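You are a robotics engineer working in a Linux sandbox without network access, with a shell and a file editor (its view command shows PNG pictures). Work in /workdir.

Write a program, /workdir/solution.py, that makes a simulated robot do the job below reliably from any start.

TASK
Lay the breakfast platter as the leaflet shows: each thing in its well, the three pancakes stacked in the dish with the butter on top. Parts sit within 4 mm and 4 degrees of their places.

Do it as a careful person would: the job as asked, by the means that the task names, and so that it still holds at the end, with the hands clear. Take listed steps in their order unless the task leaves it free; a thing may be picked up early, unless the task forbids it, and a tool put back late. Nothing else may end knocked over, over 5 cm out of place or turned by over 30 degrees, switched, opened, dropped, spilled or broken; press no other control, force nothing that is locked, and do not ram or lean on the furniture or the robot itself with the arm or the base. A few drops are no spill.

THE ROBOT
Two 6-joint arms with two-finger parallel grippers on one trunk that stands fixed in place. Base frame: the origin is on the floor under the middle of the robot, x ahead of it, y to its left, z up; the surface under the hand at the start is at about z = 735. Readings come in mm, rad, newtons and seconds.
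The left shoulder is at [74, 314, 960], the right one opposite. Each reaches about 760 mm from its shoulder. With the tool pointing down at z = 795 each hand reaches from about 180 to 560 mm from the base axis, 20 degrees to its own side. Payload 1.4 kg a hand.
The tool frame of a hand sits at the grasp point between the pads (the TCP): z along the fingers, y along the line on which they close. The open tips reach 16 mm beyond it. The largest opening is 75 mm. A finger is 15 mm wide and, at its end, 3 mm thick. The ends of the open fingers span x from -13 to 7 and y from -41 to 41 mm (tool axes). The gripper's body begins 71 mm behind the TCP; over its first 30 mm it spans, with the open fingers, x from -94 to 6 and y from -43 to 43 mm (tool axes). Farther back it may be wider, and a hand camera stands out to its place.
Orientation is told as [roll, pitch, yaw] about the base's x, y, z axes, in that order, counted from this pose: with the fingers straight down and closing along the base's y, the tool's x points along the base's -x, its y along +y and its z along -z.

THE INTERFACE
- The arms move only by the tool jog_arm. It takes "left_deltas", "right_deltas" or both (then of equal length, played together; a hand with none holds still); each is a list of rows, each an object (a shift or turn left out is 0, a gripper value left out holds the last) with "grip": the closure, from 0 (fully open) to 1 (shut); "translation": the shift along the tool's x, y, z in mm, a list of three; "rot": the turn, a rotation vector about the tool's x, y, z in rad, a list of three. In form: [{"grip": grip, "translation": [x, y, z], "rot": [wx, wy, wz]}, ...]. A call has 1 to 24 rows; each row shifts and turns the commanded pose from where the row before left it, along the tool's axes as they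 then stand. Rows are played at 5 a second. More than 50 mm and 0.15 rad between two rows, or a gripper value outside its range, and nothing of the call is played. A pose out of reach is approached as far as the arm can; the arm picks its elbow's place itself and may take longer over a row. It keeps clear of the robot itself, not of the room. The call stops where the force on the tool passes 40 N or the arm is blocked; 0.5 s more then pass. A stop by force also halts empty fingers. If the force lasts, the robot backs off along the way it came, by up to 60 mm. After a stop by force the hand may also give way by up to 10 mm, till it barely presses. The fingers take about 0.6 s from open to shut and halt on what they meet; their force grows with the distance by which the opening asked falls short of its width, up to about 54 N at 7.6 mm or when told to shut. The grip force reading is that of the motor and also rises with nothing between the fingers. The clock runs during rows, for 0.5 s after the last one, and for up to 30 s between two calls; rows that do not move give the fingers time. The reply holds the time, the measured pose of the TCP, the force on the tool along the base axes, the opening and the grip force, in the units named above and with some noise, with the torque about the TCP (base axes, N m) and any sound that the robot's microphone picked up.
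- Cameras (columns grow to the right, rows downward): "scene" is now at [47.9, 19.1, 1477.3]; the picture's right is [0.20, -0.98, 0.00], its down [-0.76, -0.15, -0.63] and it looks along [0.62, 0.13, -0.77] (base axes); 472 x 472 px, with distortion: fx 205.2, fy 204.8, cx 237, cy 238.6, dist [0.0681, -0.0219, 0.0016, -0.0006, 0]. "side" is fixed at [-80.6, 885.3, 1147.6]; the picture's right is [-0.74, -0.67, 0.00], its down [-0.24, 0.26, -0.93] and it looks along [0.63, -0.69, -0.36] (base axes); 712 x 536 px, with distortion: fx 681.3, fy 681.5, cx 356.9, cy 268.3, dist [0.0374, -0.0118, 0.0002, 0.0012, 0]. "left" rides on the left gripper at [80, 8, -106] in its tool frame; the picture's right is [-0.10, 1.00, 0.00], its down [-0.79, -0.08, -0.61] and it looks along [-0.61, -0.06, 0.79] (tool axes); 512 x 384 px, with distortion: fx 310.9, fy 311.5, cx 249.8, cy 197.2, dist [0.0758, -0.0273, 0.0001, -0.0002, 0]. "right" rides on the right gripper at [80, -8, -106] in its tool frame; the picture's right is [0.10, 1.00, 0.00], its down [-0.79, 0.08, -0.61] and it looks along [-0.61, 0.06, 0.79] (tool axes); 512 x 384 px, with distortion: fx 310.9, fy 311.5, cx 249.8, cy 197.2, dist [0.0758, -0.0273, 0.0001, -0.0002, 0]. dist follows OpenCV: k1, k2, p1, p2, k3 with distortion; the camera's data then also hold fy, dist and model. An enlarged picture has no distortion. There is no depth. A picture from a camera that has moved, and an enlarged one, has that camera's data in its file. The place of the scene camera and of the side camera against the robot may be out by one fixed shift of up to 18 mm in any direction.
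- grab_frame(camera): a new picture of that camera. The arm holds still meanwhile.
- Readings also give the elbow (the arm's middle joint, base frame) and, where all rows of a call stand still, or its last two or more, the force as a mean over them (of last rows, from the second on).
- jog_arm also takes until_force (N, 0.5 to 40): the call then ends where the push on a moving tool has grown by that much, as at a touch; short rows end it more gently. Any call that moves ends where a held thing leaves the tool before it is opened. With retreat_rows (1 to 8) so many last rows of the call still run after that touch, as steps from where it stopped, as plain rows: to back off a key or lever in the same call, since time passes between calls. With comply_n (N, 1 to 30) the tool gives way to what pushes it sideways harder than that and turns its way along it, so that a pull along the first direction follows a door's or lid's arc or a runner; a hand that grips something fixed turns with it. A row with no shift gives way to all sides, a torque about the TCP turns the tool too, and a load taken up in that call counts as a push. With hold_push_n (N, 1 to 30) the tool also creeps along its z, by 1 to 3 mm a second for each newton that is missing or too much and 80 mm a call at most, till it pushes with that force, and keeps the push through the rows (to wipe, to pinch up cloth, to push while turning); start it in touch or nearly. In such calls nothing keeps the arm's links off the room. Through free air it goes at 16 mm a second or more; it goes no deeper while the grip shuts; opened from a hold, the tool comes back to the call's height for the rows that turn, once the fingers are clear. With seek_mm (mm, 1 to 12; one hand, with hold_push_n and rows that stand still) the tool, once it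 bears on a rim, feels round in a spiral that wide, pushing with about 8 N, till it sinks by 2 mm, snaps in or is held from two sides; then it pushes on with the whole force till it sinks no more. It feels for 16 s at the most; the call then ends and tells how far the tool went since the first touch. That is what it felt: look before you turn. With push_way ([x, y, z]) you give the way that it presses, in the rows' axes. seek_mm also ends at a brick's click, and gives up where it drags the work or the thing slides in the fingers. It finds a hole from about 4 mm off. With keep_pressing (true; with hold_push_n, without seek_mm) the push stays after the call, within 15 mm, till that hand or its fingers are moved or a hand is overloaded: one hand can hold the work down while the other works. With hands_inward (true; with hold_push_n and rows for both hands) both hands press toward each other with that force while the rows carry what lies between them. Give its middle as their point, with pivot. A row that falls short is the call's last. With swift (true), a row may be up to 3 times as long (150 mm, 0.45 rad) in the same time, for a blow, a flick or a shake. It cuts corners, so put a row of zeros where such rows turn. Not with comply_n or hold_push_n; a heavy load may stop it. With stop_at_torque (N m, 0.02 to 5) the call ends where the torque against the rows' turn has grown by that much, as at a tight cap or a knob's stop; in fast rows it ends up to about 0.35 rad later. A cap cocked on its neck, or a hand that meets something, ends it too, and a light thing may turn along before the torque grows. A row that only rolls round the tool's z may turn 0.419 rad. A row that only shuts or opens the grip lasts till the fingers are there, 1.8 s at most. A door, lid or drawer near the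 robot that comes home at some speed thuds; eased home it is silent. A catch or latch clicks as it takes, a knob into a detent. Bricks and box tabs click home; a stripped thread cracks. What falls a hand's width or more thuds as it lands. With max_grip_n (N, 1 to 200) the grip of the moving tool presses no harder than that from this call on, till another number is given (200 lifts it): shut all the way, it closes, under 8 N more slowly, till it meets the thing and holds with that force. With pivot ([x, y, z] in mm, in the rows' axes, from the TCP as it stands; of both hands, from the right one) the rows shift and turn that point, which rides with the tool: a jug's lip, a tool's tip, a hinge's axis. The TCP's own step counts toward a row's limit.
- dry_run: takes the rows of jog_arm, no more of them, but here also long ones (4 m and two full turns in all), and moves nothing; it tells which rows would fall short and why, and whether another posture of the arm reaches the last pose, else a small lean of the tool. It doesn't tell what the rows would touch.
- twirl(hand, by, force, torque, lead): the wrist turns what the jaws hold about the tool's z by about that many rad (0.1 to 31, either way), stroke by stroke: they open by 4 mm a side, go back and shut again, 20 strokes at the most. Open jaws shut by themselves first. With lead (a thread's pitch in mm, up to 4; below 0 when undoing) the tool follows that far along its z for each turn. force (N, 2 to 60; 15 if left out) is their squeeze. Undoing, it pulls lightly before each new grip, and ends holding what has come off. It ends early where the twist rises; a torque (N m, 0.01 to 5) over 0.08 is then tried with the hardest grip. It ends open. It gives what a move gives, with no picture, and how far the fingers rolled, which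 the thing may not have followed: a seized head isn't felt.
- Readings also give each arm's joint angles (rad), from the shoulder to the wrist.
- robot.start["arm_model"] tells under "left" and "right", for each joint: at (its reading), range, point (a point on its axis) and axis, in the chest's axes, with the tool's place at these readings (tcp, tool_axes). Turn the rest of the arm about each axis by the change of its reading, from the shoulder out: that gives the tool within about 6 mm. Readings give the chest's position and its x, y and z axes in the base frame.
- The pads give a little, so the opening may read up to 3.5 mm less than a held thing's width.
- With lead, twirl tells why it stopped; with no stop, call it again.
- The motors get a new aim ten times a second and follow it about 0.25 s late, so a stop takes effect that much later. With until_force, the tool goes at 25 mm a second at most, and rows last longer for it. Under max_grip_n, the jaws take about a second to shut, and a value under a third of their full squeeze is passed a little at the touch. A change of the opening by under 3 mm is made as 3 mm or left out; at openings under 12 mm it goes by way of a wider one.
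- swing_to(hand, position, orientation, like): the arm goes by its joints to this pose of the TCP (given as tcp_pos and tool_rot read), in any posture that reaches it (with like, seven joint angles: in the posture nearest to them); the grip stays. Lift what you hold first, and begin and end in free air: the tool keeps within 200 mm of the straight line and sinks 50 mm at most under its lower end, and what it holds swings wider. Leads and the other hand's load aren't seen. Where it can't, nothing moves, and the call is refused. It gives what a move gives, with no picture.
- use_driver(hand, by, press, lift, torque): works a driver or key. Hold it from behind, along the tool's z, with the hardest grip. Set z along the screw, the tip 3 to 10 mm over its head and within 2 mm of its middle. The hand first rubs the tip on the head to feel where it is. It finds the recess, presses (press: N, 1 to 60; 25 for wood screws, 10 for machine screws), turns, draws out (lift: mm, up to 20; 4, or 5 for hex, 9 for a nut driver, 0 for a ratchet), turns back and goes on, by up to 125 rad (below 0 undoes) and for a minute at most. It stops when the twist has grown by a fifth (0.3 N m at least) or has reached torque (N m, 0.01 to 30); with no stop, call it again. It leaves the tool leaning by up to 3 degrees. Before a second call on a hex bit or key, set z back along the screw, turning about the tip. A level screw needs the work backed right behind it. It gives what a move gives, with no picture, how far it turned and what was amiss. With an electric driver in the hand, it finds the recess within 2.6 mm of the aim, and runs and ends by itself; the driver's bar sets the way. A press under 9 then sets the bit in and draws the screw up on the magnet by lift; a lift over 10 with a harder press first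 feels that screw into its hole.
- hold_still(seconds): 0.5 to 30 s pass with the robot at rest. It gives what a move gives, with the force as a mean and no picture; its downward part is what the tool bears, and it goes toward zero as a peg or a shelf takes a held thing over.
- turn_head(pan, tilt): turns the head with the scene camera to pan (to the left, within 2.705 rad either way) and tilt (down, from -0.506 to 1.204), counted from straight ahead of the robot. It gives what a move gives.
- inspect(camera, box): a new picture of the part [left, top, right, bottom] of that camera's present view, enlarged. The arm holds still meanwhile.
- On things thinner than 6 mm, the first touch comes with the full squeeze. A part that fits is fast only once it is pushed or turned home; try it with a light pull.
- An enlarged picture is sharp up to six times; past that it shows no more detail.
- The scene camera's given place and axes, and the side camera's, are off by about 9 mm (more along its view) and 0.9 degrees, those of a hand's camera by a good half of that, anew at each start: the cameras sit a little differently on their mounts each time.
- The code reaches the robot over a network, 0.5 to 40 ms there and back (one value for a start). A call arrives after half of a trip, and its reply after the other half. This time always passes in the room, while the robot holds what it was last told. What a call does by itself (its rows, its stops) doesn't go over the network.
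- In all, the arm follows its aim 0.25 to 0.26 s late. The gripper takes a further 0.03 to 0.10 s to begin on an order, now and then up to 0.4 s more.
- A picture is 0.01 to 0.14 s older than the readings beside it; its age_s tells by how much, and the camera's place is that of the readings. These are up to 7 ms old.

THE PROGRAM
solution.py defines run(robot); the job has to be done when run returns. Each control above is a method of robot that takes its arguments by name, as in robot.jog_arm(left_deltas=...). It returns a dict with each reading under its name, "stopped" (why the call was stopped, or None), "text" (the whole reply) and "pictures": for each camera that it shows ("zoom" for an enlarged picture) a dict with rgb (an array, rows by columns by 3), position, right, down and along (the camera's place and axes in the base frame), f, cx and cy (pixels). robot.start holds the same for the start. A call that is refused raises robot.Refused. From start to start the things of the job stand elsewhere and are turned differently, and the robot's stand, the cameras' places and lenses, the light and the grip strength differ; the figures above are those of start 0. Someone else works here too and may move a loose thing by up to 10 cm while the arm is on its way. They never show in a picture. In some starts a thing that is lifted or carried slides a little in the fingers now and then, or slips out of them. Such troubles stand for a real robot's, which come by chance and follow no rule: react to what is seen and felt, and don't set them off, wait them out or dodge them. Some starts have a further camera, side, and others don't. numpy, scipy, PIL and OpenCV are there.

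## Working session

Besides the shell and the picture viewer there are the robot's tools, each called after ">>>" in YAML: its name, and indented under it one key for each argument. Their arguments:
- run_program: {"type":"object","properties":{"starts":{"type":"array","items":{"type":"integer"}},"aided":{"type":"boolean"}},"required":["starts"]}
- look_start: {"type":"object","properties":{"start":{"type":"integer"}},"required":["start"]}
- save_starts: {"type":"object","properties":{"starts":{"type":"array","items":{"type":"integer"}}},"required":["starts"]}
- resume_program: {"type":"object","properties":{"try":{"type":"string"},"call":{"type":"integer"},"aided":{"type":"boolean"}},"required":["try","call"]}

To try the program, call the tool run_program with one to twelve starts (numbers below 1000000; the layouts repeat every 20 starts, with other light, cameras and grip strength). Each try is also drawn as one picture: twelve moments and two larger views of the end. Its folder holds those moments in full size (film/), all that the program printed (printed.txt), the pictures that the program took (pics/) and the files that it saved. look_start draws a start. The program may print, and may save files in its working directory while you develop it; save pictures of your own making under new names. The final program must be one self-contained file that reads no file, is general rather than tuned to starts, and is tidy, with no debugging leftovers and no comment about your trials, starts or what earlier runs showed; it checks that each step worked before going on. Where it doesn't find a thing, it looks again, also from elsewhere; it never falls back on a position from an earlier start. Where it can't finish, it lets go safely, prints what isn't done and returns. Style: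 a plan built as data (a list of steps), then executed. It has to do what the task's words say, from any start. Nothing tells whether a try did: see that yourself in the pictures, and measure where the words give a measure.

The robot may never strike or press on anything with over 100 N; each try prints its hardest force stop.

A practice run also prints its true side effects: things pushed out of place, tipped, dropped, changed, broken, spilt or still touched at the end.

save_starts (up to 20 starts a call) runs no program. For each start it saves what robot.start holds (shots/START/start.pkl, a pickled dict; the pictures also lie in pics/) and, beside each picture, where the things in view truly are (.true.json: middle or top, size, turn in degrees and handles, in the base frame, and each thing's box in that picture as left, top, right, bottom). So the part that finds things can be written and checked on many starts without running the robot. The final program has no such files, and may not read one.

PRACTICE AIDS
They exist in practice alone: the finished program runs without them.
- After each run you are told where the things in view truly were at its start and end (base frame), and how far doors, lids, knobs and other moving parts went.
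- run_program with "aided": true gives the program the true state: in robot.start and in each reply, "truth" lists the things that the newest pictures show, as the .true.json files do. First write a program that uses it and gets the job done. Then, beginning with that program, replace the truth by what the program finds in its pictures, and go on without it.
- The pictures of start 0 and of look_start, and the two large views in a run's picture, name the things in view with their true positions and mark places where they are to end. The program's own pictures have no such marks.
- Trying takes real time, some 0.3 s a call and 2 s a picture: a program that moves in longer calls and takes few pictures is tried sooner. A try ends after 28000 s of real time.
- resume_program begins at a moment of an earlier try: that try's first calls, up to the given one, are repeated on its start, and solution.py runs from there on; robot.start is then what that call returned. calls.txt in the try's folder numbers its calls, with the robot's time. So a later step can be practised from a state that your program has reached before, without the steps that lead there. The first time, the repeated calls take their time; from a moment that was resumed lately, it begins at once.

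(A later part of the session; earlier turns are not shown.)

```bash
cd /workdir && cat dev/src/l_job.py
```

```text
# ---------------------------------------------------------------- doing the job

HEAD_TILT = 1.05
SEARCH_ORDER = ('dish', 'cup', 'napkin', 'pot', 'lid', 'egg cup', 'pancake', 'butter', 'spoon', 'fork', 'cruet', 'egg')
FOUND = .5


def log(*a): pass


class Job:
    def __init__(self, robot):
        self.robot, self.world, self.head = robot, None, np.eye(4)
        self.arms = {hand: Arm(robot, hand) for hand in SIDES}
        self.models = {hand: arm.model for hand, arm in self.arms.items()}
        self.steps = [replace(step) for step in PLAN]

    # -- getting ready

    def park(self, arm):
        if not arm.parked:
            side = SIDES[arm.hand]
            T = arm.model.base() @ pose(rot_z(.9 * side) @ DOWN, (220, 540 * side, 980))
            if self.world is None:
                arm.follow([crossing(arm.model, arm.tool, T, False)])
            else:
                arm.travel(T, Room(self.world), margin=25)
            arm.parked = True

    def use(self, hand):
        """Hand out an arm, with the other one out of its way."""
        self.park(next(arm for arm in self.arms.values() if arm.hand != hand))
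        return self.arms[hand]

    def overview(self):
        """The whole table in one sharp picture from the head."""
        for arm in self.arms.values():
            self.park(arm)
        lens = self.robot.start['pictures']['scene']
        size = int(.62 * lens['f'])
        corners = [(int(lens['cx'] + i * (size - 4)), int(lens['cy'] + .42 * lens['f'] - j * (size - 4)))
                   for j in (1, 1.6) for i in (-1.5, -.5, .5)]
        view = mosaic([View(self.robot.inspect(camera='scene', box=[u, v, u + size, v + size])['pictures']['zoom'], 'scene')
                       for u, v in corners])
        view.pose, view.slack = self.head @ view.told, 1.5
        return view

    def prepare(self):
        self.robot.turn_head(pan=0., tilt=HEAD_TILT)
        for _ in range(3):
            view = self.overview()
            fit = fit_platter(view, search_platter(view, pose(p=(430, 0, PLATTER_TOP)), 200, 15 * DEG), (6, 4, 3, 2, 1.5, 1, 1))
            if fit.match[0] > .7:
                break
        else:
            raise Trouble('the platter is not to be seen')
        centre = view.on_plane(view.project(fit.pose[:3, 3]), PLATTER_TOP)
        self.world = world = World(pose(rot_z(heading(fit.pose)), centre))
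        self.head = world.platter @ inverse(fit.pose)
        view.pose = self.head @ view.told
        world.slab.pose = shifted(world.slab.pose, view.pose[:3, 3] - view.told[:3, 3])
        world.wood['scene'] = wood_tone(view, world.platter)
        world.find_boards(view)
        world.find_leaflet(view)
        world.things = sorted((Thing(step.kind) for step in self.steps), key=lambda thing: SEARCH_ORDER.index(thing.kind))
        for thing in world.things:
            self.spot(thing, view)
        world.find_clutter(view)
        for hand in SIDES:
            self.calibrate(self.use(hand))
        world.slab.pose = pose(p=SLAB_CENTRE + np.mean([model.values[0, :3] for model in self.models.values()], 0))

    def calibrate(self, arm, count=10):
        """Learn the arm's errors from pictures of the platter, taken in postures as unlike as can be."""
        world, room = self.world, Room(self.world)
        spots = apply(world.platter, np.array([(0., 0, 0), (-40, 90, 0), (-40, -90, 0), (40, 90, 0), (40, -90, 0)]))
        options = [viewpoints(arm.model, room, spot, 265, tilts((0, 1), (18, 6), (36, 10)), 45) for spot in spots]
        T, q, cost = (np.concatenate(column) for column in zip(*options))
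        q, novelty, waiting, tones = q * (2, 1.5, 1, 1, 1.5, .7), 2 - cost + T[:, 2, 2] * -.1, [], []
        for _ in range(count + 6):
            chosen = novelty.argmax()
            novelty = np.minimum(novelty, np.linalg.norm(q - q[chosen], axis=1) - .3 * cost)
            novelty[chosen] = -np.inf
            arm.travel(T[chosen], room, FULL_OPENING, 45)
            waiting.append((arm.look(), arm.q, arm.aim - arm.q))
            for sighting in waiting[::-1]:
                view, joints, drive = sighting
                view.pose = arm.model.tool(joints, drive) @ arm.model.mount()
                view.blockers = []
                fit = fit_platter(view, search_platter(view, world.platter, 60, 9 * DEG), (8, 6, 5, 4, 3, 2, 1.5, 1, .7))
                if fit.match[0] < .75 or fit.sight[0] < .2:
                    break
                waiting.pop()
                tones.append(wood_tone(view, fit.pose))
                log('cal', arm.hand, fit.pose[:3, 3] - world.platter[:3, 3])
                lever = np.eye(6)
                lever[:3, 3:] = np.cross(np.eye(3), view.pose[:3, 3] - fit.pose[:3, 3])
                arm.model.learn(joints, drive, world.platter @ inverse(fit.pose) @ view.pose, lever.T @ fit.information @ lever)
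            if len(tones) >= count:
                break
        if len(tones) < 5:
            raise Trouble(f'the {arm.hand} camera does not make out the platter')
        world.wood[arm.hand] = np.median(tones, 0)

    # -- finding and measuring

    def spot(self, thing, view, near=None):
        """Search a picture for a lost thing."""
        world = self.world
        world.mark_wells(view)
        fit = world.search(thing, view, near)
        if fit is not None and fit.grade > .3:
            fit = world.refine(thing, fit.pose, [view], world.resting(thing))
        log('spot', thing.kind, fit and (fit.pose[:3, 3], fit.grade))
        if fit is not None and fit.grade > FOUND:
            view.slack = 2.
            thing.pose, thing.views = fit.pose, [view]
        return thing.pose is not None

    def lose(self, thing):
        if thing.pose is not None:
            thing.last_seen = thing.pose[:3, 3]
        thing.pose, thing.views = None, []

    def find(self, thing):
        """Look for a lost thing from the head, then with the hands' cameras, nearest to where it last was first."""
        world = self.world
        if self.spot(thing, self.overview()):
            return
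        x, y = world.platter[:2, 3]
        spots = [np.array([max(x + dx, 200), y + dy, BOARD_TOP]) for dx in (-170, 10, 170) for dy in range(-450, 451, 180)]
        origin = thing.last_seen if thing.last_seen is not None else np.array([0, y + 400 * (1 if thing.kind in LEFT_KINDS else -1), 0])
        for spot in sorted(spots, key=lambda spot: np.linalg.norm((spot - origin)[:2])):
            view = self.look_at(spot, 300)
            if view is not None and self.spot(thing, view):
                return
        raise Trouble(f'the {thing.kind} is nowhere to be seen')

    def look_at(self, point, distance, unlike=(), thing=None):
        """A hand's picture of a point: from straight above, or from a direction unlike those of some earlier pictures."""
        room, best = Room(self.world), (np.inf,)
        for hand, arm in self.arms.items():
            T, _, cost = viewpoints(arm.model, room, point, distance, tilts((0, 1), (15, 6), (30, 10), (45, 12), (58, 14)))
            eyes = (T @ arm.model.mount())[:, :3, 3]
            way = unit(eyes - point)
            cost = cost + arm.parked * .6 + (3 * np.max([np.abs(way @ unit(view.pose[:3, 3] - point)) for view in unlike], 0) ** 2
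                                             if unlike else 3 * (1 - way[:, 2]))
            sightline = point + way[:, None] * np.arange(36, 150, 4)[:, None] + 8 * UP
            cost += 3 * (Room(self.world, thing).gap(sightline, 14) < 0)
            if len(cost) and cost.min() < best[0]:
                best = (cost.min(), hand, T[cost.argmin()])
        if np.isfinite(best[0]):
            arm = self.use(best[1])
            arm.travel(best[2], room, FULL_OPENING)
            view = arm.look()
            self.anchor(arm, view)
            return view

    def anchor(self, arm, view):
        """Where a hand's picture shows the platter, let that correct the hand's pose, or the platter's if it has moved."""
        world = self.world
        hiding = view.blockers + [thing.triangles() for thing in world.others() if world.on_platter(thing.pose, 60)]
        if view.sees(apply(world.platter, PLATTER_EDGES[0]), hiding).sum() < 30:
            return
        start = world.platter
        fit = fit_platter(view, start, (5, 4, 3, 2, 1.5, 1, .7), hiding, lambda T: pull_toward(T, start, 2.5, .25 * DEG))
        if fit.match[0] < .55:
            start = search_platter(view, world.platter, 110, 21 * DEG)
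            other = fit_platter(view, start, (5, 4, 3, 2, 1.5, 1, .7), hiding, lambda T: pull_toward(T, start, 3, .6 * DEG))
            if other.match[0] < .7:
                log('no anchor', fit.match, other.match)
                return
            fit = other
        change = twist_between(world.platter, fit.pose, fit.pose[:3, 3])
        log('anchor', change[:3], change[3:] / DEG, fit.match[0], fit.sight[0])
        if np.linalg.norm(change[:2]) > 4 or abs(change[5]) > 1.2 * DEG:
            world.move_platter(fit.pose)
        correction = world.platter @ inverse(fit.pose)
        arm.offset, view.pose = correction @ arm.offset, correction @ view.pose
        view.blockers = [apply(correction, triangles) for triangles in view.blockers]
        if arm.load is not None:
            arm.load.pose = arm.tool @ arm.held

    def measure(self, thing, view):
        """Bring a thing's pose up to date with a hand's picture of it."""
        world = self.world
        world.mark_wells(view)
        prior = world.resting(thing)
        fit = world.fit(thing, thing.pose, [view], (6, 4, 3, 2, 1.5, 1), prior)
        if fit.grade < LIKELY:
            other = world.search(thing, view, thing.pose[:3, 3])
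            fit = other if other is not None and other.merit > fit.merit else fit
        if fit.grade < .4:
            self.lose(thing)
            raise Trouble(f'the {thing.kind} is not where it was')
        views = thing.views[-2:] + [view]
        joint = world.refine(thing, fit.pose, views, prior)
        if len(views) > 1 and (joint.match[-1] < fit.match[0] - .15 or min(joint.match) < .4):
            views = [view]
            joint = world.refine(thing, fit.pose, views, prior)
        log('measure', thing, joint)
        view.slack = 1.5
        thing.pose, thing.views = joint.pose, views

    def study(self, thing):
        """One picture does not tell which way an egg points: take more, from other sides."""
        for _ in range(3):
            if sum(view.camera != 'scene' for view in thing.views) >= 3:
                break
            view = self.look_at(thing.pose[:3, 3], 190, thing.views, thing)
            if view is None:
                break
            self.measure(thing, view)

    def measure_held(self, arm, view):
        """Measure how the load sits in the fingers."""
        world, thing, tool, expected = self.world, arm.load, arm.tool, arm.load.pose
        pads = apply(tool, np.array([0, 0, 8.]))
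        world.mark_wells(view)

        def fit_from(start):
            def prior(T):
                weights = np.diag(1 / np.array([2.5, 1, 2, 1.2 * DEG, 4 * DEG, 1.2 * DEG])) @ np.kron(np.eye(2), tool[:3, :3].T)
                lever = np.eye(6)
                lever[:3, 3:] = np.cross(np.eye(3), T[:3, 3] - pads)
                return weights @ lever, weights @ twist_between(T, start, pads)
            return world.fit(thing, start, [view], (4, 3, 2, 1.5, 1, 1), prior)
        fit = fit_from(expected)
        if fit.grade < LIKELY:
            slips = [np.r_[tool[:3, :3] @ (x, 0, z), tool[:3, 1] * a * DEG] for x in (-5, 0, 5) for z in (0, 6) for a in (-24, -12, 0, 12, 24)]
            other = max((fit_from(twisted(expected, slip, pads)) for slip in slips), key=lambda fit: fit.merit)
            fit = other if other.merit > fit.merit + .1 else fit
        change = twist_between(expected, fit.pose, pads)
        log('held', thing, fit, change[:3] @ tool[:3, :3], change[3:] @ tool[:3, :3] / DEG)
        if fit.grade > .3:
            thing.pose, arm.held = fit.pose, inverse(tool) @ fit.pose

    # -- moving things

    def below(self, step):
        """The step whose thing this step's thing rests on, if any."""
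        earlier = [other for other in self.steps[:self.steps.index(step)] if other.well == step.well]
        return earlier[-1] if earlier else None

    def place_of(self, step):
        return self.world.platter @ step.seat

    def goal(self, step):
        """Where to let go: what goes into or onto another thing follows that thing's small offset."""
        T, below = shifted(self.place_of(step), step.let_go * UP), self.below(step)
        if below is not None:
            share = .5 if step.well == 'dish' else 1.
            T = shifted(T, share * (below.thing.pose - self.place_of(below))[:3, 3] * (1, 1, 0))
        return T

    def error(self, step):
        """How far a step's thing is from its place: a shift in mm and a turn in degrees."""
        T, place = step.thing.pose, self.place_of(step)
        if step.kind in ('napkin', 'pancake'):
            angle = np.arccos(min(abs(T[:3, 2] @ place[:3, 2]), 1))
        else:
            angle = angle_between(T, place @ symmetries(step.kind, 360)).min()
        return (T - place)[:3, 3], angle / DEG

    def done(self, step):
        if step.thing is None or step.thing.pose is None:
            return False
        shift, angle = self.error(step)
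        return np.linalg.norm(shift) < 3.2 and angle < 3.2

    def hover(self, arm, T, room, least, opening):
        """A pose above T at which the hand is clear of everything."""
        for height in range(least, 200, 10):
            above = within_reach(arm.model, shifted(T, height * UP))
            if room.hand_gap(arm.hand, posture(arm.model, above)[0], above, opening, 6) > 10:
                break
        return above

    def pick(self, thing, goal):
        """Look at a thing from close by, take it, and return the move that this begins."""
        world, ready = self.world, None
        for looks in range(5):
            if thing.kind == 'egg':
                self.study(thing)
            move = plan_move(world, self.models, thing, goal, ready)
            arm, T = self.use(move.hand), thing.pose @ move.grasp
            if ready and ready[0] == move.hand and angle_between(arm.tool, T) < .3 and np.linalg.norm((T - arm.tool)[:2, 3]) < 30:
                break
            room = Room(world)
            arm.travel(self.hover(arm, T, room, 55, FULL_OPENING), room, FULL_OPENING)
            view, ready = arm.look(), (move.hand, arm.tool)
            if world.on_platter(thing.pose):
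                self.anchor(arm, view)
            self.measure(thing, view)
        else:
            raise Trouble(f'no steady view of the {thing.kind}')
        room, q = Room(world, thing), posture(arm.model, T)[0]
        opening = next((move.width + spare for spare, margin in ((22, 6), (18, 3), (13, 2), (9, 2))
                        if room.hand_gap(arm.hand, q, T, move.width + spare, margin) > .8), move.width + 7)
        thing.failures.append((arm.hand, T))
        above, pads = self.hover(arm, T, Room(world), 20, opening), np.array([0, 0, 8.])
        arm.go_straight(above, closure(opening))
        arm.settle(above, pads, 1.5, 5, 3)
        arm.go_straight(shifted(T, 3 * UP))
        miss = arm.settle(T, pads, 1.2, 1.3, 7)
        if np.linalg.norm(miss) > 5:
            raise Trouble(f'the fingers did not get down around the {thing.kind}')
        arm.shut(GRASPS[thing.kind].force)
        log('pick', thing.kind, move.hand, move.cost, move.final, 'tilt', np.arccos(-T[2, 2]) / DEG, 'open', opening, 'miss', miss, 'opening', arm.opening, arm.reply[arm.hand + '_finger_force'])
        if not -SQUASH.get(thing.kind, 5.5) < arm.opening - move.width < 6:
            raise Trouble(f'the fingers did not close on the {thing.kind} as expected')
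        off = inverse(arm.tool) @ T
        arm.load, arm.held = thing, pose(rot_y(turn_of(off)[1]), off[:3, 3] * (1, 0, 1)) @ move.held
        thing.views = []
        arm.rise(25)
        thing.failures.pop()
        return move

    def release_pose(self, arm, target, room, steady):
        """The tool's pose that brings the load to a target, or to just above it; None if there is none.

        The load is turned as suits the arm best, and if `steady`, as little as may be.
        """
        T = target @ symmetries(arm.load.kind, 72) @ inverse(arm.held)
        T = np.concatenate([shifted(T, lift * UP) for lift in (0, 1.5, 3, 5)])
        cost = strain(arm.model, T, arm.opening, room) + 1.5 * (T[:, 2, 3] - T[0, 2, 3])
        cost += steady * np.minimum(3 * angle_between(arm.tool, T), 1.5)
        return T[cost.argmin()] if np.isfinite(cost).any() else None

    def put(self, move, step, origin):
        """Carry the load to the move's target, or to a resting place if the way it is held rules that out."""
        arm, world = self.arms[move.hand], self.world
        thing, target, looked = arm.load, move.target, False
        for _ in range(4):
            room = Room(world, thing)
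            T = self.release_pose(arm, self.goal(step) if move.final else target, room, looked)
            if T is None:
                log('cannot put', thing)
                move.final = False
                options = [origin] + [place for place, _ in resting_places(world, thing, room)]
                target = next((place for place in options if self.release_pose(arm, place, room, False) is not None), origin)
                T = self.release_pose(arm, target, room, False)
                T = target @ inverse(arm.held) if T is None else T
            if looked and angle_between(arm.tool, T) < .2 and np.linalg.norm((T - arm.tool)[:2, 3]) < 20:
                break
            arm.travel(shifted(T, 32 * UP), room)
            view, looked = arm.look(), True
            self.anchor(arm, view)
            self.measure_held(arm, view)
        self.lower(arm, T, step.sinks if move.final else 0)
        self.let_go(arm, room)
        view = arm.look()
        self.anchor(arm, view)
        self.measure(thing, view)
        if thing.kind == 'egg':
            self.study(thing)

    def lower(self, arm, T, sinks):
        """Lower the load until the tool is at T; where it has to sink into a close fit, feel for that if need be."""
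        load = apply(T @ arm.held, arm.load.shape.vertices)
        foot = apply(inverse(T), np.r_[(T @ arm.held)[:2, 3], load[:, 2].min()])
        arm.go_straight(shifted(T, (sinks + 7) * UP))
        miss = arm.settle(shifted(T, (sinks + 3) * UP), foot, .7, 1.5)
        log('above', miss)
        miss = arm.settle(shifted(T, -.7 * UP if sinks else .5 * UP), foot, 2.5 if sinks else 1., 1.3, 7)
        log('down', miss)
        if sinks and miss[2] < -2.2:
            arm.feel_for_hole()
            log('seek', twist_between(arm.tool, T, apply(arm.tool, foot))[:3], arm.reply['time'])
        else:
            arm.relax()

    def let_go(self, arm, room):
        """Open the fingers as far as there is room, and take the hand up and away."""
        thing, T, width = arm.load, arm.tool, max(arm.opening, GRASPS[arm.load.kind].width.min())
        thing.pose = T @ arm.held
        spare = next((spare for spare in (16, 12, 8) if room.hand_gap(arm.hand, arm.q, shifted(T, 3 * UP), width + spare, 3) > .8), 6)
        arm.open(width + spare)
        log('opened', spare, (arm.tool - T)[:3, 3])
        arm.go_straight(self.hover(arm, T, Room(self.world), 55, FULL_OPENING))
        arm.open(FULL_OPENING)

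    def in_the_way(self, step):
        """The topmost thing, if any, that lies on this step's thing or on its place."""
        supports = [other.thing for other in self.steps[:self.steps.index(step)] if other.well == step.well]
        thing, found = step.thing, []
        for T, level in ((thing.pose, thing.pose[2, 3]), (self.place_of(step), 0)):
            covered = np.zeros(GRID.shape[0] * GRID.shape[1], bool)
            covered[cells(apply(T, thing.shape.points))] = True
            found += [other for other in self.world.others(thing) if other not in supports
                      and other.pose[2, 3] > level and covered[cells(other.points())].sum() > 120]
        return max(found, key=lambda other: other.pose[2, 3], default=None)

    def carry_out(self, step):
        """Work on a step until its thing is measured to be in its place."""
        below = self.below(step)
        if below is not None and not self.done(below):
            return
        if step.thing is None:
            free = [thing for thing in self.world.things if thing.kind == step.kind and thing.seat is None]
            step.thing = min(free, key=lambda thing: np.inf if thing.pose is None else np.linalg.norm((thing.pose - self.place_of(step))[:3, 3]))
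            step.thing.seat = step.seat
        for _ in range(7):
            try:
                if step.thing.pose is None:
                    self.find(step.thing)
                if self.done(step):
                    return
                thing = self.in_the_way(step) or step.thing
                move = self.pick(thing, self.goal(step) if thing is step.thing else None)
                self.put(move, step, thing.pose)
                log('error', step.kind, *self.error(step))
            except Trouble as trouble:
                print(f'{step.kind}: {trouble}')
                self.recover()

    def recover(self):
        """Free the hands and bring them into open air."""
        for arm in self.arms.values():
            if not arm.parked:
                if arm.load is not None:
                    arm.load.pose = arm.tool @ arm.held
                    self.lose(arm.load)
                if not arm.in_step:
                    arm.get_in_step()
                arm.open(min(arm.opening + 14, FULL_OPENING))
                arm.rise(60)


SQUASH = {'pancake': 12}      # how far soft food gives between the pads
LEFT_KINDS = ('dish', 'pancake', 'butter', 'egg cup', 'egg')


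def symmetries(kind, steps):
    """Turns about a thing's own axis that make no difference to the job."""
    count = len(GRASPS[kind].poses)
    return np.array([pose(rot_z(a)) for a in around(steps if count > 4 else count)])


def run(robot):
    job = Job(robot)
    job.prepare()
    for step in job.steps:
        job.carry_out(step)
    for arm in job.arms.values():
        job.park(arm)
```

```bash
cd /workdir && cat dev/src/j_arm.py dev/src/i_planner.py
```

```text
# ---------------------------------------------------------------- moving an arm

FRICTION = np.array([.006, .024, .015, .014, .012, .012])   # how far a moving joint trails its aim
NIMBLENESS = np.array([.004, .003, .003, .012, .012, .02])  # how freely each joint is used for small corrections
NEGLIGIBLE = np.array([.0008, .002, .002, .0015, .002, .006])


def reading(reply, hand):
    return pose(Rotation.from_euler('xyz', reply[hand + '_tool_rot']).as_matrix() @ DOWN, reply[hand + '_tcp_pos'])


class Arm:
    """One arm. All poses that it takes and gives are true poses in the world's frame."""

    def __init__(self, robot, hand):
        self.robot, self.hand = robot, hand
        self.command = reading(robot.start, hand)
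        self.model = ArmModel(hand, inverse(self.command) @ View(robot.start['pictures'][hand], hand).told)
        self.offset = np.eye(4)         # a correction of the model that holds near the present pose
        self.in_step = True             # whether `command` is known to be the robot's own
        self.parked = False
        self.load = self.held = None    # the thing in the hand, and its pose in the tool's frame
        self.note(robot.start)

    def note(self, reply):
        self.reply, self.opening = reply, reply[self.hand + '_opening']
        self.q = joints_for(self.hand, reading(reply, self.hand))[0]

    @property
    def aim(self):
        return joints_for(self.hand, self.command)[0]

    @property
    def tool(self):
        return self.offset @ self.model.tool(self.q, self.aim - self.q)

    def readings_for(self, path, drive=0.):
        return np.array([self.model.readings_for(inverse(self.offset) @ T, drive) for T in path])

    def jog(self, rows, **options):
        self.parked = False
        self.note(self.robot.jog_arm(**{self.hand + '_deltas': rows}, **options))

    def play(self, aims, grip=None):
        """Give the motors one aim after another, a row for each unless the step is too long for one."""
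        rows, last = [], self.aim
        for aim in aims:
            step = twist_between(self.command, forward(self.hand, aim), self.command[:3, 3])
            parts = int(max(np.linalg.norm(step[:3]) / 40, np.linalg.norm(step[3:]) / .12, np.abs(aim - last).max() / .2)) + 1
            for q in np.linspace(last, aim, parts + 1)[1:]:
                step, self.command = inverse(self.command) @ forward(self.hand, q), forward(self.hand, q)
                rows.append({'translation': step[:3, 3].tolist(), 'rot': turn_of(step).tolist()})
            last = aim
        if grip is not None:
            rows[0]['grip'] = grip
        for part in np.array_split(rows, -(-len(rows) // 24)):
            self.jog(list(part))
            if self.reply['stopped'] or 'out of reach' in self.reply['text']:
                self.in_step, self.command = False, reading(self.reply, self.hand)
                raise Trouble(f'the {self.hand} arm stopped: {self.reply["stopped"] or "out of reach"}')

    def get_in_step(self):
        """Make the measured pose the commanded one, which is unknown after a stop or a search by feel."""
        T = reading(self.reply, self.hand)
        self.note(self.robot.swing_to(hand=self.hand, position=T[:3, 3].tolist(), like=self.reply[self.hand + '_joint angles'],
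                                      orientation=Rotation.from_matrix(T[:3, :3] @ DOWN).as_euler('xyz').tolist()))
        self.command, self.in_step = T, True

    def follow(self, legs, pace=30., grip=None):
        """Go along legs of tool poses, at about `pace` mm a row, aiming ahead by what friction takes."""
        aims, lead = [], np.clip(self.aim - self.q, -FRICTION, FRICTION)
        for leg in legs:
            q = self.readings_for(leg)
            length = np.maximum(np.linalg.norm(np.diff(leg[:, :3, 3], axis=0), axis=1), 270 * np.abs(np.diff(q, axis=0)).max(1))
            run = np.r_[0, np.cumsum(length)]
            if run[-1] < 1:
                continue
            at = np.linspace(0, run[-1], int(run[-1] / pace) + 2)
            q = np.stack([np.interp(at, run, column) for column in q.T], 1)
            for here, step in zip(q, np.gradient(q, axis=0)):
                lead = np.where(np.abs(step) > .0015, np.sign(step) * FRICTION, lead)
                aims.append(here + lead)
        self.play(aims + [(aims or [self.aim])[-1]], grip)

    def travel(self, T, room, opening=None, margin=16):
        """Go to a pose by way of free air, opening the fingers to a given width on the way."""
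        self.offset = np.eye(4)
        load = None if self.load is None else apply(self.held, self.load.shape.points[:200])
        legs = way_over(self.model, room, self.tool, within_reach(self.model, T), max(self.opening, opening or 0), load, margin)
        self.follow(legs, 36 if load is None else 28, None if opening is None else closure(opening))

    def go_straight(self, T, grip=None):
        start = self.tool
        step = twist_between(start, T, start[:3, 3])
        self.follow([within_reach(self.model, np.array([twisted(start, s * step, start[:3, 3]) for s in np.linspace(0, 1, 6)]))], 10, grip)

    def rise(self, by):
        self.go_straight(shifted(self.tool, by * UP))

    def settle(self, T, point, across=.8, height=1.3, tries=9):
        """Edge the tool toward T until a point in the tool's frame is near enough; return what that point still lacks.

        The wrist does most of the work, as the big joints stick and jump.
        """
        weights = 1 / np.array([.3, .3, 1, DEG, DEG, DEG])
        for tries_left in range(tries, -1, -1):
            miss = twist_between(self.tool, T, apply(self.tool, point))
            if not tries_left or (np.linalg.norm(miss[:2]) < across and abs(miss[2]) < height):
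                return miss[:3]
            tool, pivots, axes = chain(self.hand, self.q)
            J = np.c_[np.cross(axes, apply(tool, point) - pivots), axes].T * weights[:, None]
            step = np.linalg.solve(J.T @ J + np.diag(NIMBLENESS ** -2), J.T @ (miss * weights))
            way, lead = np.sign(step), self.aim - self.q
            lead = np.where(np.abs(step) > NEGLIGIBLE, way * np.maximum(lead * way, .6 * FRICTION) + .8 * step, .7 * lead)
            self.play([self.q + np.clip(lead, -FRICTION - .035, FRICTION + .035)])

    def relax(self):
        """Stop pushing on whatever the hand touches."""
        self.play([self.q + np.clip(self.aim - self.q, -.4 * FRICTION, .4 * FRICTION)])

    def feel_for_hole(self):
        self.jog([{}, {}], hold_push_n=6, seek_mm=4, push_way=(-self.command[2, :3]).tolist())
        self.get_in_step()

    def shut(self, force):
        """Close the fingers until they stand still."""
        self.jog([{'grip': 1.}, {}], max_grip_n=force)
        for _ in range(4):
            before = self.opening
            self.jog([{}])
            if before - self.opening < .6:
                break

    def open(self, width):
        self.load = self.held = None
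        self.jog([{'grip': closure(width)}, {}])

    def look(self):
        view = View(self.robot.grab_frame(camera=self.hand)['pictures'][self.hand], self.hand)
        view.pose = self.tool @ self.model.mount()
        view.blockers = [apply(self.tool, hand_triangles(self.opening))]
        view.slack = .3
        if self.load is not None:
            self.load.pose = self.tool @ self.held
        return view


def closure(opening):
    return float(np.clip(1 - opening / FULL_OPENING, 0, 1))


# ---------------------------------------------------------------- planning

CLUTTER_TOP = TABLE + 125
MOVE_COST = 3.
# Spare opening, room around the fingers, whether unknown things count, and the cost of doing without.
CLEARANCES = ((4, 2, False, 2), (9, 2, False, 1), (9, 4, False, .8), (18, 4, False, .6), (18, 10, False, .4), (9, 2, True, 2.5))


class Room:
    """What a hand has to keep clear of."""

    def __init__(self, world, without=None):
        self.heights = world.heights(without)
        slab = (np.abs(grid_in(world.slab.pose)) < (160, 445)).all(-1) * np.float32(world.slab.pose[2, 3] + 33)
        self.solid = np.maximum.reduce([self.heights, world.leaflet, slab])
        self.feared = np.where(world.clutter, np.maximum(self.solid, CLUTTER_TOP), self.solid)
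        self.grown = {}

    def gap(self, points, margin, feared=False):
        """The least height of the points above anything within `margin` mm of them."""
        if (margin, feared) not in self.grown:
            self.grown[margin, feared] = cv2.dilate(self.feared if feared else self.solid, disc(margin)).reshape(-1)
        return (points[..., 2] - self.grown[margin, feared][cells(points)]).min(-1)

    def hand_gap(self, hand, q, T, opening, margin, feared=False):
        """The same for a whole hand; its body and wrist are given more room than its fingers."""
        return np.minimum.reduce([self.gap(finger_points(T, opening), margin, feared),
                                  self.gap(apply(T, BODY_POINTS), margin + 6, feared) - margin - 2,
                                  self.gap(motor_centres(hand, q, T), margin + 36, feared) - MOTOR_RADIUS - margin])


def posture(model, T):
    """Joint angles for tool poses, and a cost for lying near the arm's limits: infinite beyond them."""
    q, spare = joints_for(model.hand, inverse(model.base()) @ T)
    slack = np.minimum(q - model.values[2] - JOINT_RANGE[0], JOINT_RANGE[1] - q + model.values[2]).min(-1)
    cost = np.maximum(30 - spare, 0) / 25 + np.maximum(.25 - slack, 0) * 6
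    return q, np.where((spare > 4) & (slack > .08), cost, np.inf)


def strain(model, T, width, room):
    """How awkward it is to hold something of that width with the tool at each of the poses T."""
    q, cost = posture(model, T)
    cost = cost + 4 * (1 + T[..., 2, 2]) + 5 * np.abs(T[..., 2, 1])
    width = np.broadcast_to(width, cost.shape)
    ok = np.isfinite(cost) & (T[..., 2, 2] < -.45) & (np.abs(T[..., 2, 1]) < .5)
    ok[ok] = room.hand_gap(model.hand, q[ok], T[ok], width[ok] + 4, 0) > .8
    for spare, margin, feared, price in CLEARANCES:
        cost[ok] += price * (room.hand_gap(model.hand, q[ok], T[ok], width[ok] + spare, margin, feared) < .8)
    return np.where(ok, cost, np.inf)


def levelled(T, depth=8.):
    """Tool poses turned about their pads until the fingers close on a level line."""
    y = unit(T[..., :3, 1] * (1, 1, 0))
    z = unit(T[..., :3, 2] - y * (y * T[..., :3, 2]).sum(-1, keepdims=True))
    level = T.copy()
    level[..., :3, :] = np.stack([np.cross(y, z), y, z, T[..., :3, 3] + depth * (T[..., :3, 2] - z)], -1)
    return level


LYING = spun([rot_y(np.pi / 2)], 12)
# How each kind may be put down on the way; upright if it is not listed.
RESTING_ATTITUDES = {'cup': spun(FLAT, 12), 'butter': spun(FLAT, 4, np.pi / 2), 'fork': spun(FLAT, 12), 'spoon': spun(FLAT, 12),
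                     'napkin': LYING, 'cruet': FLAT + LYING, 'egg': FLAT + LYING}


def resting_places(world, thing, room, count=14):
    """Poses, well spread, at which a thing can be left for a moment; each with a cost."""
    shape, platter = thing.shape, world.platter
    high, low = cv2.dilate(room.feared, disc(8)).reshape(-1), cv2.erode(room.heights, disc(8)).reshape(-1)
    spots = apply(platter, np.insert(np.mgrid[-170:171:10, -400:401:10].reshape(2, -1).T, 2, 0, axis=1).astype(float))
    hollows = [apply(platter, np.array([x, y, -WELL_DEPTH])) for x, y, _ in ROUND_WELLS.values()]
    hollows = [spot for spot in hollows if room.gap(spot[None], 14) > -1]
    places = []
    for R in RESTING_ATTITUDES.get(thing.kind, FLAT):
        points = shape.points[:150] @ R.T
        lift = -(shape.vertices @ R[2]).min()
        under = cells(spots[:, None] + points)
        level = high[under].max(1)
        flat = (level - low[under].min(1) < .5) & (level < PLATTER_TOP + 1) & world.on_table[under].all(1)
        free = np.c_[spots[flat, :2], level[flat]]
        chosen = []
        if len(free):
            nearest = 60 + np.abs(free[:, 1] - platter[1, 3]).max() - np.abs(free[:, 1] - platter[1, 3])
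            while len(chosen) < count and nearest.max() > 30:
                chosen.append(free[nearest.argmax()])
                nearest = np.minimum(nearest, np.linalg.norm(free - chosen[-1], axis=1) * (1.3 - np.abs(free[:, 1] - platter[1, 3]) / 500))
        risk = 2. if thing.kind == 'egg' else .7 if thing.kind == 'cruet' and R[2, 2] < .5 else 0.
        places += [(pose(R, spot + lift * UP), risk) for spot in chosen]
        if thing.kind == 'egg':
            places += [(pose(R, spot + lift * UP), .5) for spot in hollows]
    return places


@dataclass
class Move:
    """One pick and place: the hand, the tool's pose in the thing's frame, and where the thing is to go."""
    hand: str
    grasp: np.ndarray
    held: np.ndarray            # the thing's pose in the tool's frame once the fingers have shut
    width: float
    target: np.ndarray
    final: bool


def plan_move(world, models, thing, goal, ready=None):
    """The first move of the easiest way to the goal, or to any resting place if there is no goal.

    `ready` is a hand that hovers over the thing, with its tool's pose; grasps close to that are preferred.
    """
    room, table = Room(world, thing), GRASPS[thing.kind]

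    def strains(tools, spare=0):
        return np.array([strain(models[hand], tools, table.width + spare, room) for hand in SIDES])

    tools = thing.pose @ table.poses
    slant = np.abs(tools[..., 2, 1])
    pick = np.hstack([strains(tools, 3), strains(levelled(tools), 3 + 12 * slant) + np.where(slant < .6, 12 * slant, np.inf)])
    pick, tools = pick + table.cost, np.vstack([tools, levelled(tools)])
    for hand, tool in thing.failures:
        pick[list(SIDES).index(hand)] += 2.5 * (angle_between(tool, tools) < .45)
    if ready is not None:
        pick[list(SIDES).index(ready[0])] -= np.maximum(1.2 - 2 * angle_between(ready[1], tools), 0)
    places = [] if goal is None else [(goal, 0.)]
    put = np.array([1.3 * strains(T @ table.poses).min(1) for T, _ in places]).reshape((-1,) + pick[:, 0].shape)
    if goal is None or (pick.min(1) + put[0]).min() > MOVE_COST + 2:
        stops = resting_places(world, thing, room)
        there = np.array([strains(T @ table.poses, 3).min(1) + risk / 2 for T, risk in stops]).reshape((-1,) + put.shape[1:])
        onward = np.zeros(len(stops)) if goal is None else np.full(len(stops), np.inf)
        for _ in range(0 if goal is None else 3):
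            best = np.concatenate([put, there + onward[:, None, None]]).min(0)
            onward = (there + table.cost + best).min((1, 2)) + MOVE_COST
        places, put = places + stops, np.concatenate([put, there + onward[:, None, None]])
    total = pick.min(1) + put
    if not np.isfinite(total).any():
        raise Trouble(f'no way to move the {thing.kind}')
    place, hand, grasp = np.unravel_index(total.argmin(), total.shape)
    variant, target = pick[hand, :, grasp].argmin(), places[place][0]
    move = Move(list(SIDES)[hand], inverse(thing.pose) @ tools[variant, grasp], inverse(table.poses[variant % len(table.poses), grasp]),
                table.width[grasp], target, target is goal)
    move.cost = total.min()
    return move


def viewpoints(model, room, target, distance, leans, margin=16):
    """Tool poses in free air from which the hand's camera sees a point ahead of the fingers; their joint angles; costs."""
    mount = model.mount()
    sight = mount[:3, :3] @ unit(np.array([0, -.27, 1]))
    upright = pose(aligning(DOWN @ sight, -UP) @ DOWN)
    upright[:3, 3] = distance * UP - upright[:3, :3] @ mount[:3, 3]
    T = np.array([pose(lean @ rot_z(roll), target) for lean in leans for roll in around(18)]) @ upright
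    q, cost = posture(model, T)
    ok = np.isfinite(cost) & (T[:, 2, 2] < -.3)
    ok[ok] = room.hand_gap(model.hand, q[ok], T[ok], FULL_OPENING, margin, True) > margin
    return T[ok], q[ok], cost[ok]


def within_reach(model, T):
    """Tool poses drawn toward the shoulder, and turned at the wrist, as far as is needed to reach them."""
    base = model.base()
    for _ in range(3):
        lack = np.maximum(5 - joints_for(model.hand, inverse(base) @ T)[1], 0)
        wrist = T[..., :3, 3] - T[..., :3, :3] @ WRIST_TO_TCP
        T = shifted(T, unit((shoulder(model.hand) - wrist) * (1, 1, 0)) * lack[..., None])
    q = np.clip(joints_for(model.hand, inverse(base) @ T)[0], *(JOINT_RANGE + model.values[2] + [[.06], [-.06]]))
    return base @ np.array([forward(model.hand, row) for row in q.reshape(-1, 6)]).reshape(T.shape)


def crossing(model, start, end, level):
    """Tool poses from one pose to another; with `level`, such that a load turns about the vertical where it can."""
    hand, base, t = model.hand, model.base(), np.linspace(0, 1, 25)[:, None]
    q0, q1 = (joints_for(hand, inverse(base) @ T)[0] for T in (start, end))
    path = np.array([base @ forward(hand, q) for q in q0 + t * (q1 - q0)])
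    change = end[:3, :3] @ start[:3, :3].T
    yaw = 2 * np.arctan2(change[1, 0] - change[0, 1], 1 + np.trace(change))
    for spin in sorted(yaw + np.array([-2, 0, 2]) * np.pi, key=abs) if level else ():
        rest, even = turn_of(rot_z(-spin) @ change), path.copy()
        even[:, :3, :3] = [rot_z(spin * s) @ turn(rest * s) @ start[:3, :3] for s in t.ravel()]
        q, cost = posture(model, within_reach(model, even))
        if np.isfinite(cost[2:-2]).all() and np.abs(np.diff(q, axis=0)).max() < .5:
            return even
    return path


def arch(heights):
    """The lowest curve over these heights that does not sag anywhere."""
    i, j, k = np.ogrid[(slice(len(heights)),) * 3]
    chords = heights[i] + (heights[j] - heights[i]) * (k - i) / np.maximum(j - i, 1)
    return np.where((i <= k) & (k <= j), chords, -np.inf).max((0, 1))


def way_over(model, room, start, end, opening, load=None, margin=16):
    """Three legs of tool poses: up, across just above everything on the way, and down."""
    across = crossing(model, start, end, load is not None)
    for _ in range(2):
        q = joints_for(model.hand, inverse(model.base()) @ across)[0]
        gap = room.hand_gap(model.hand, q, across, opening, margin, True)
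        if load is not None:
            gap = np.minimum(gap, room.gap(apply(across, load), margin, True))
        needed = across[:, 2, 3] + np.maximum(margin - gap, 0)
        across[:, 2, 3] = arch(needed)
        across = within_reach(model, across)
    up, down = (within_reach(model, np.array([shifted(T, z * UP) for z in np.linspace(0, top[2, 3] - T[2, 3], 6)]))
                for T, top in ((start, across[0]), (end, across[-1])))
    return [up, across, down[::-1]]
```

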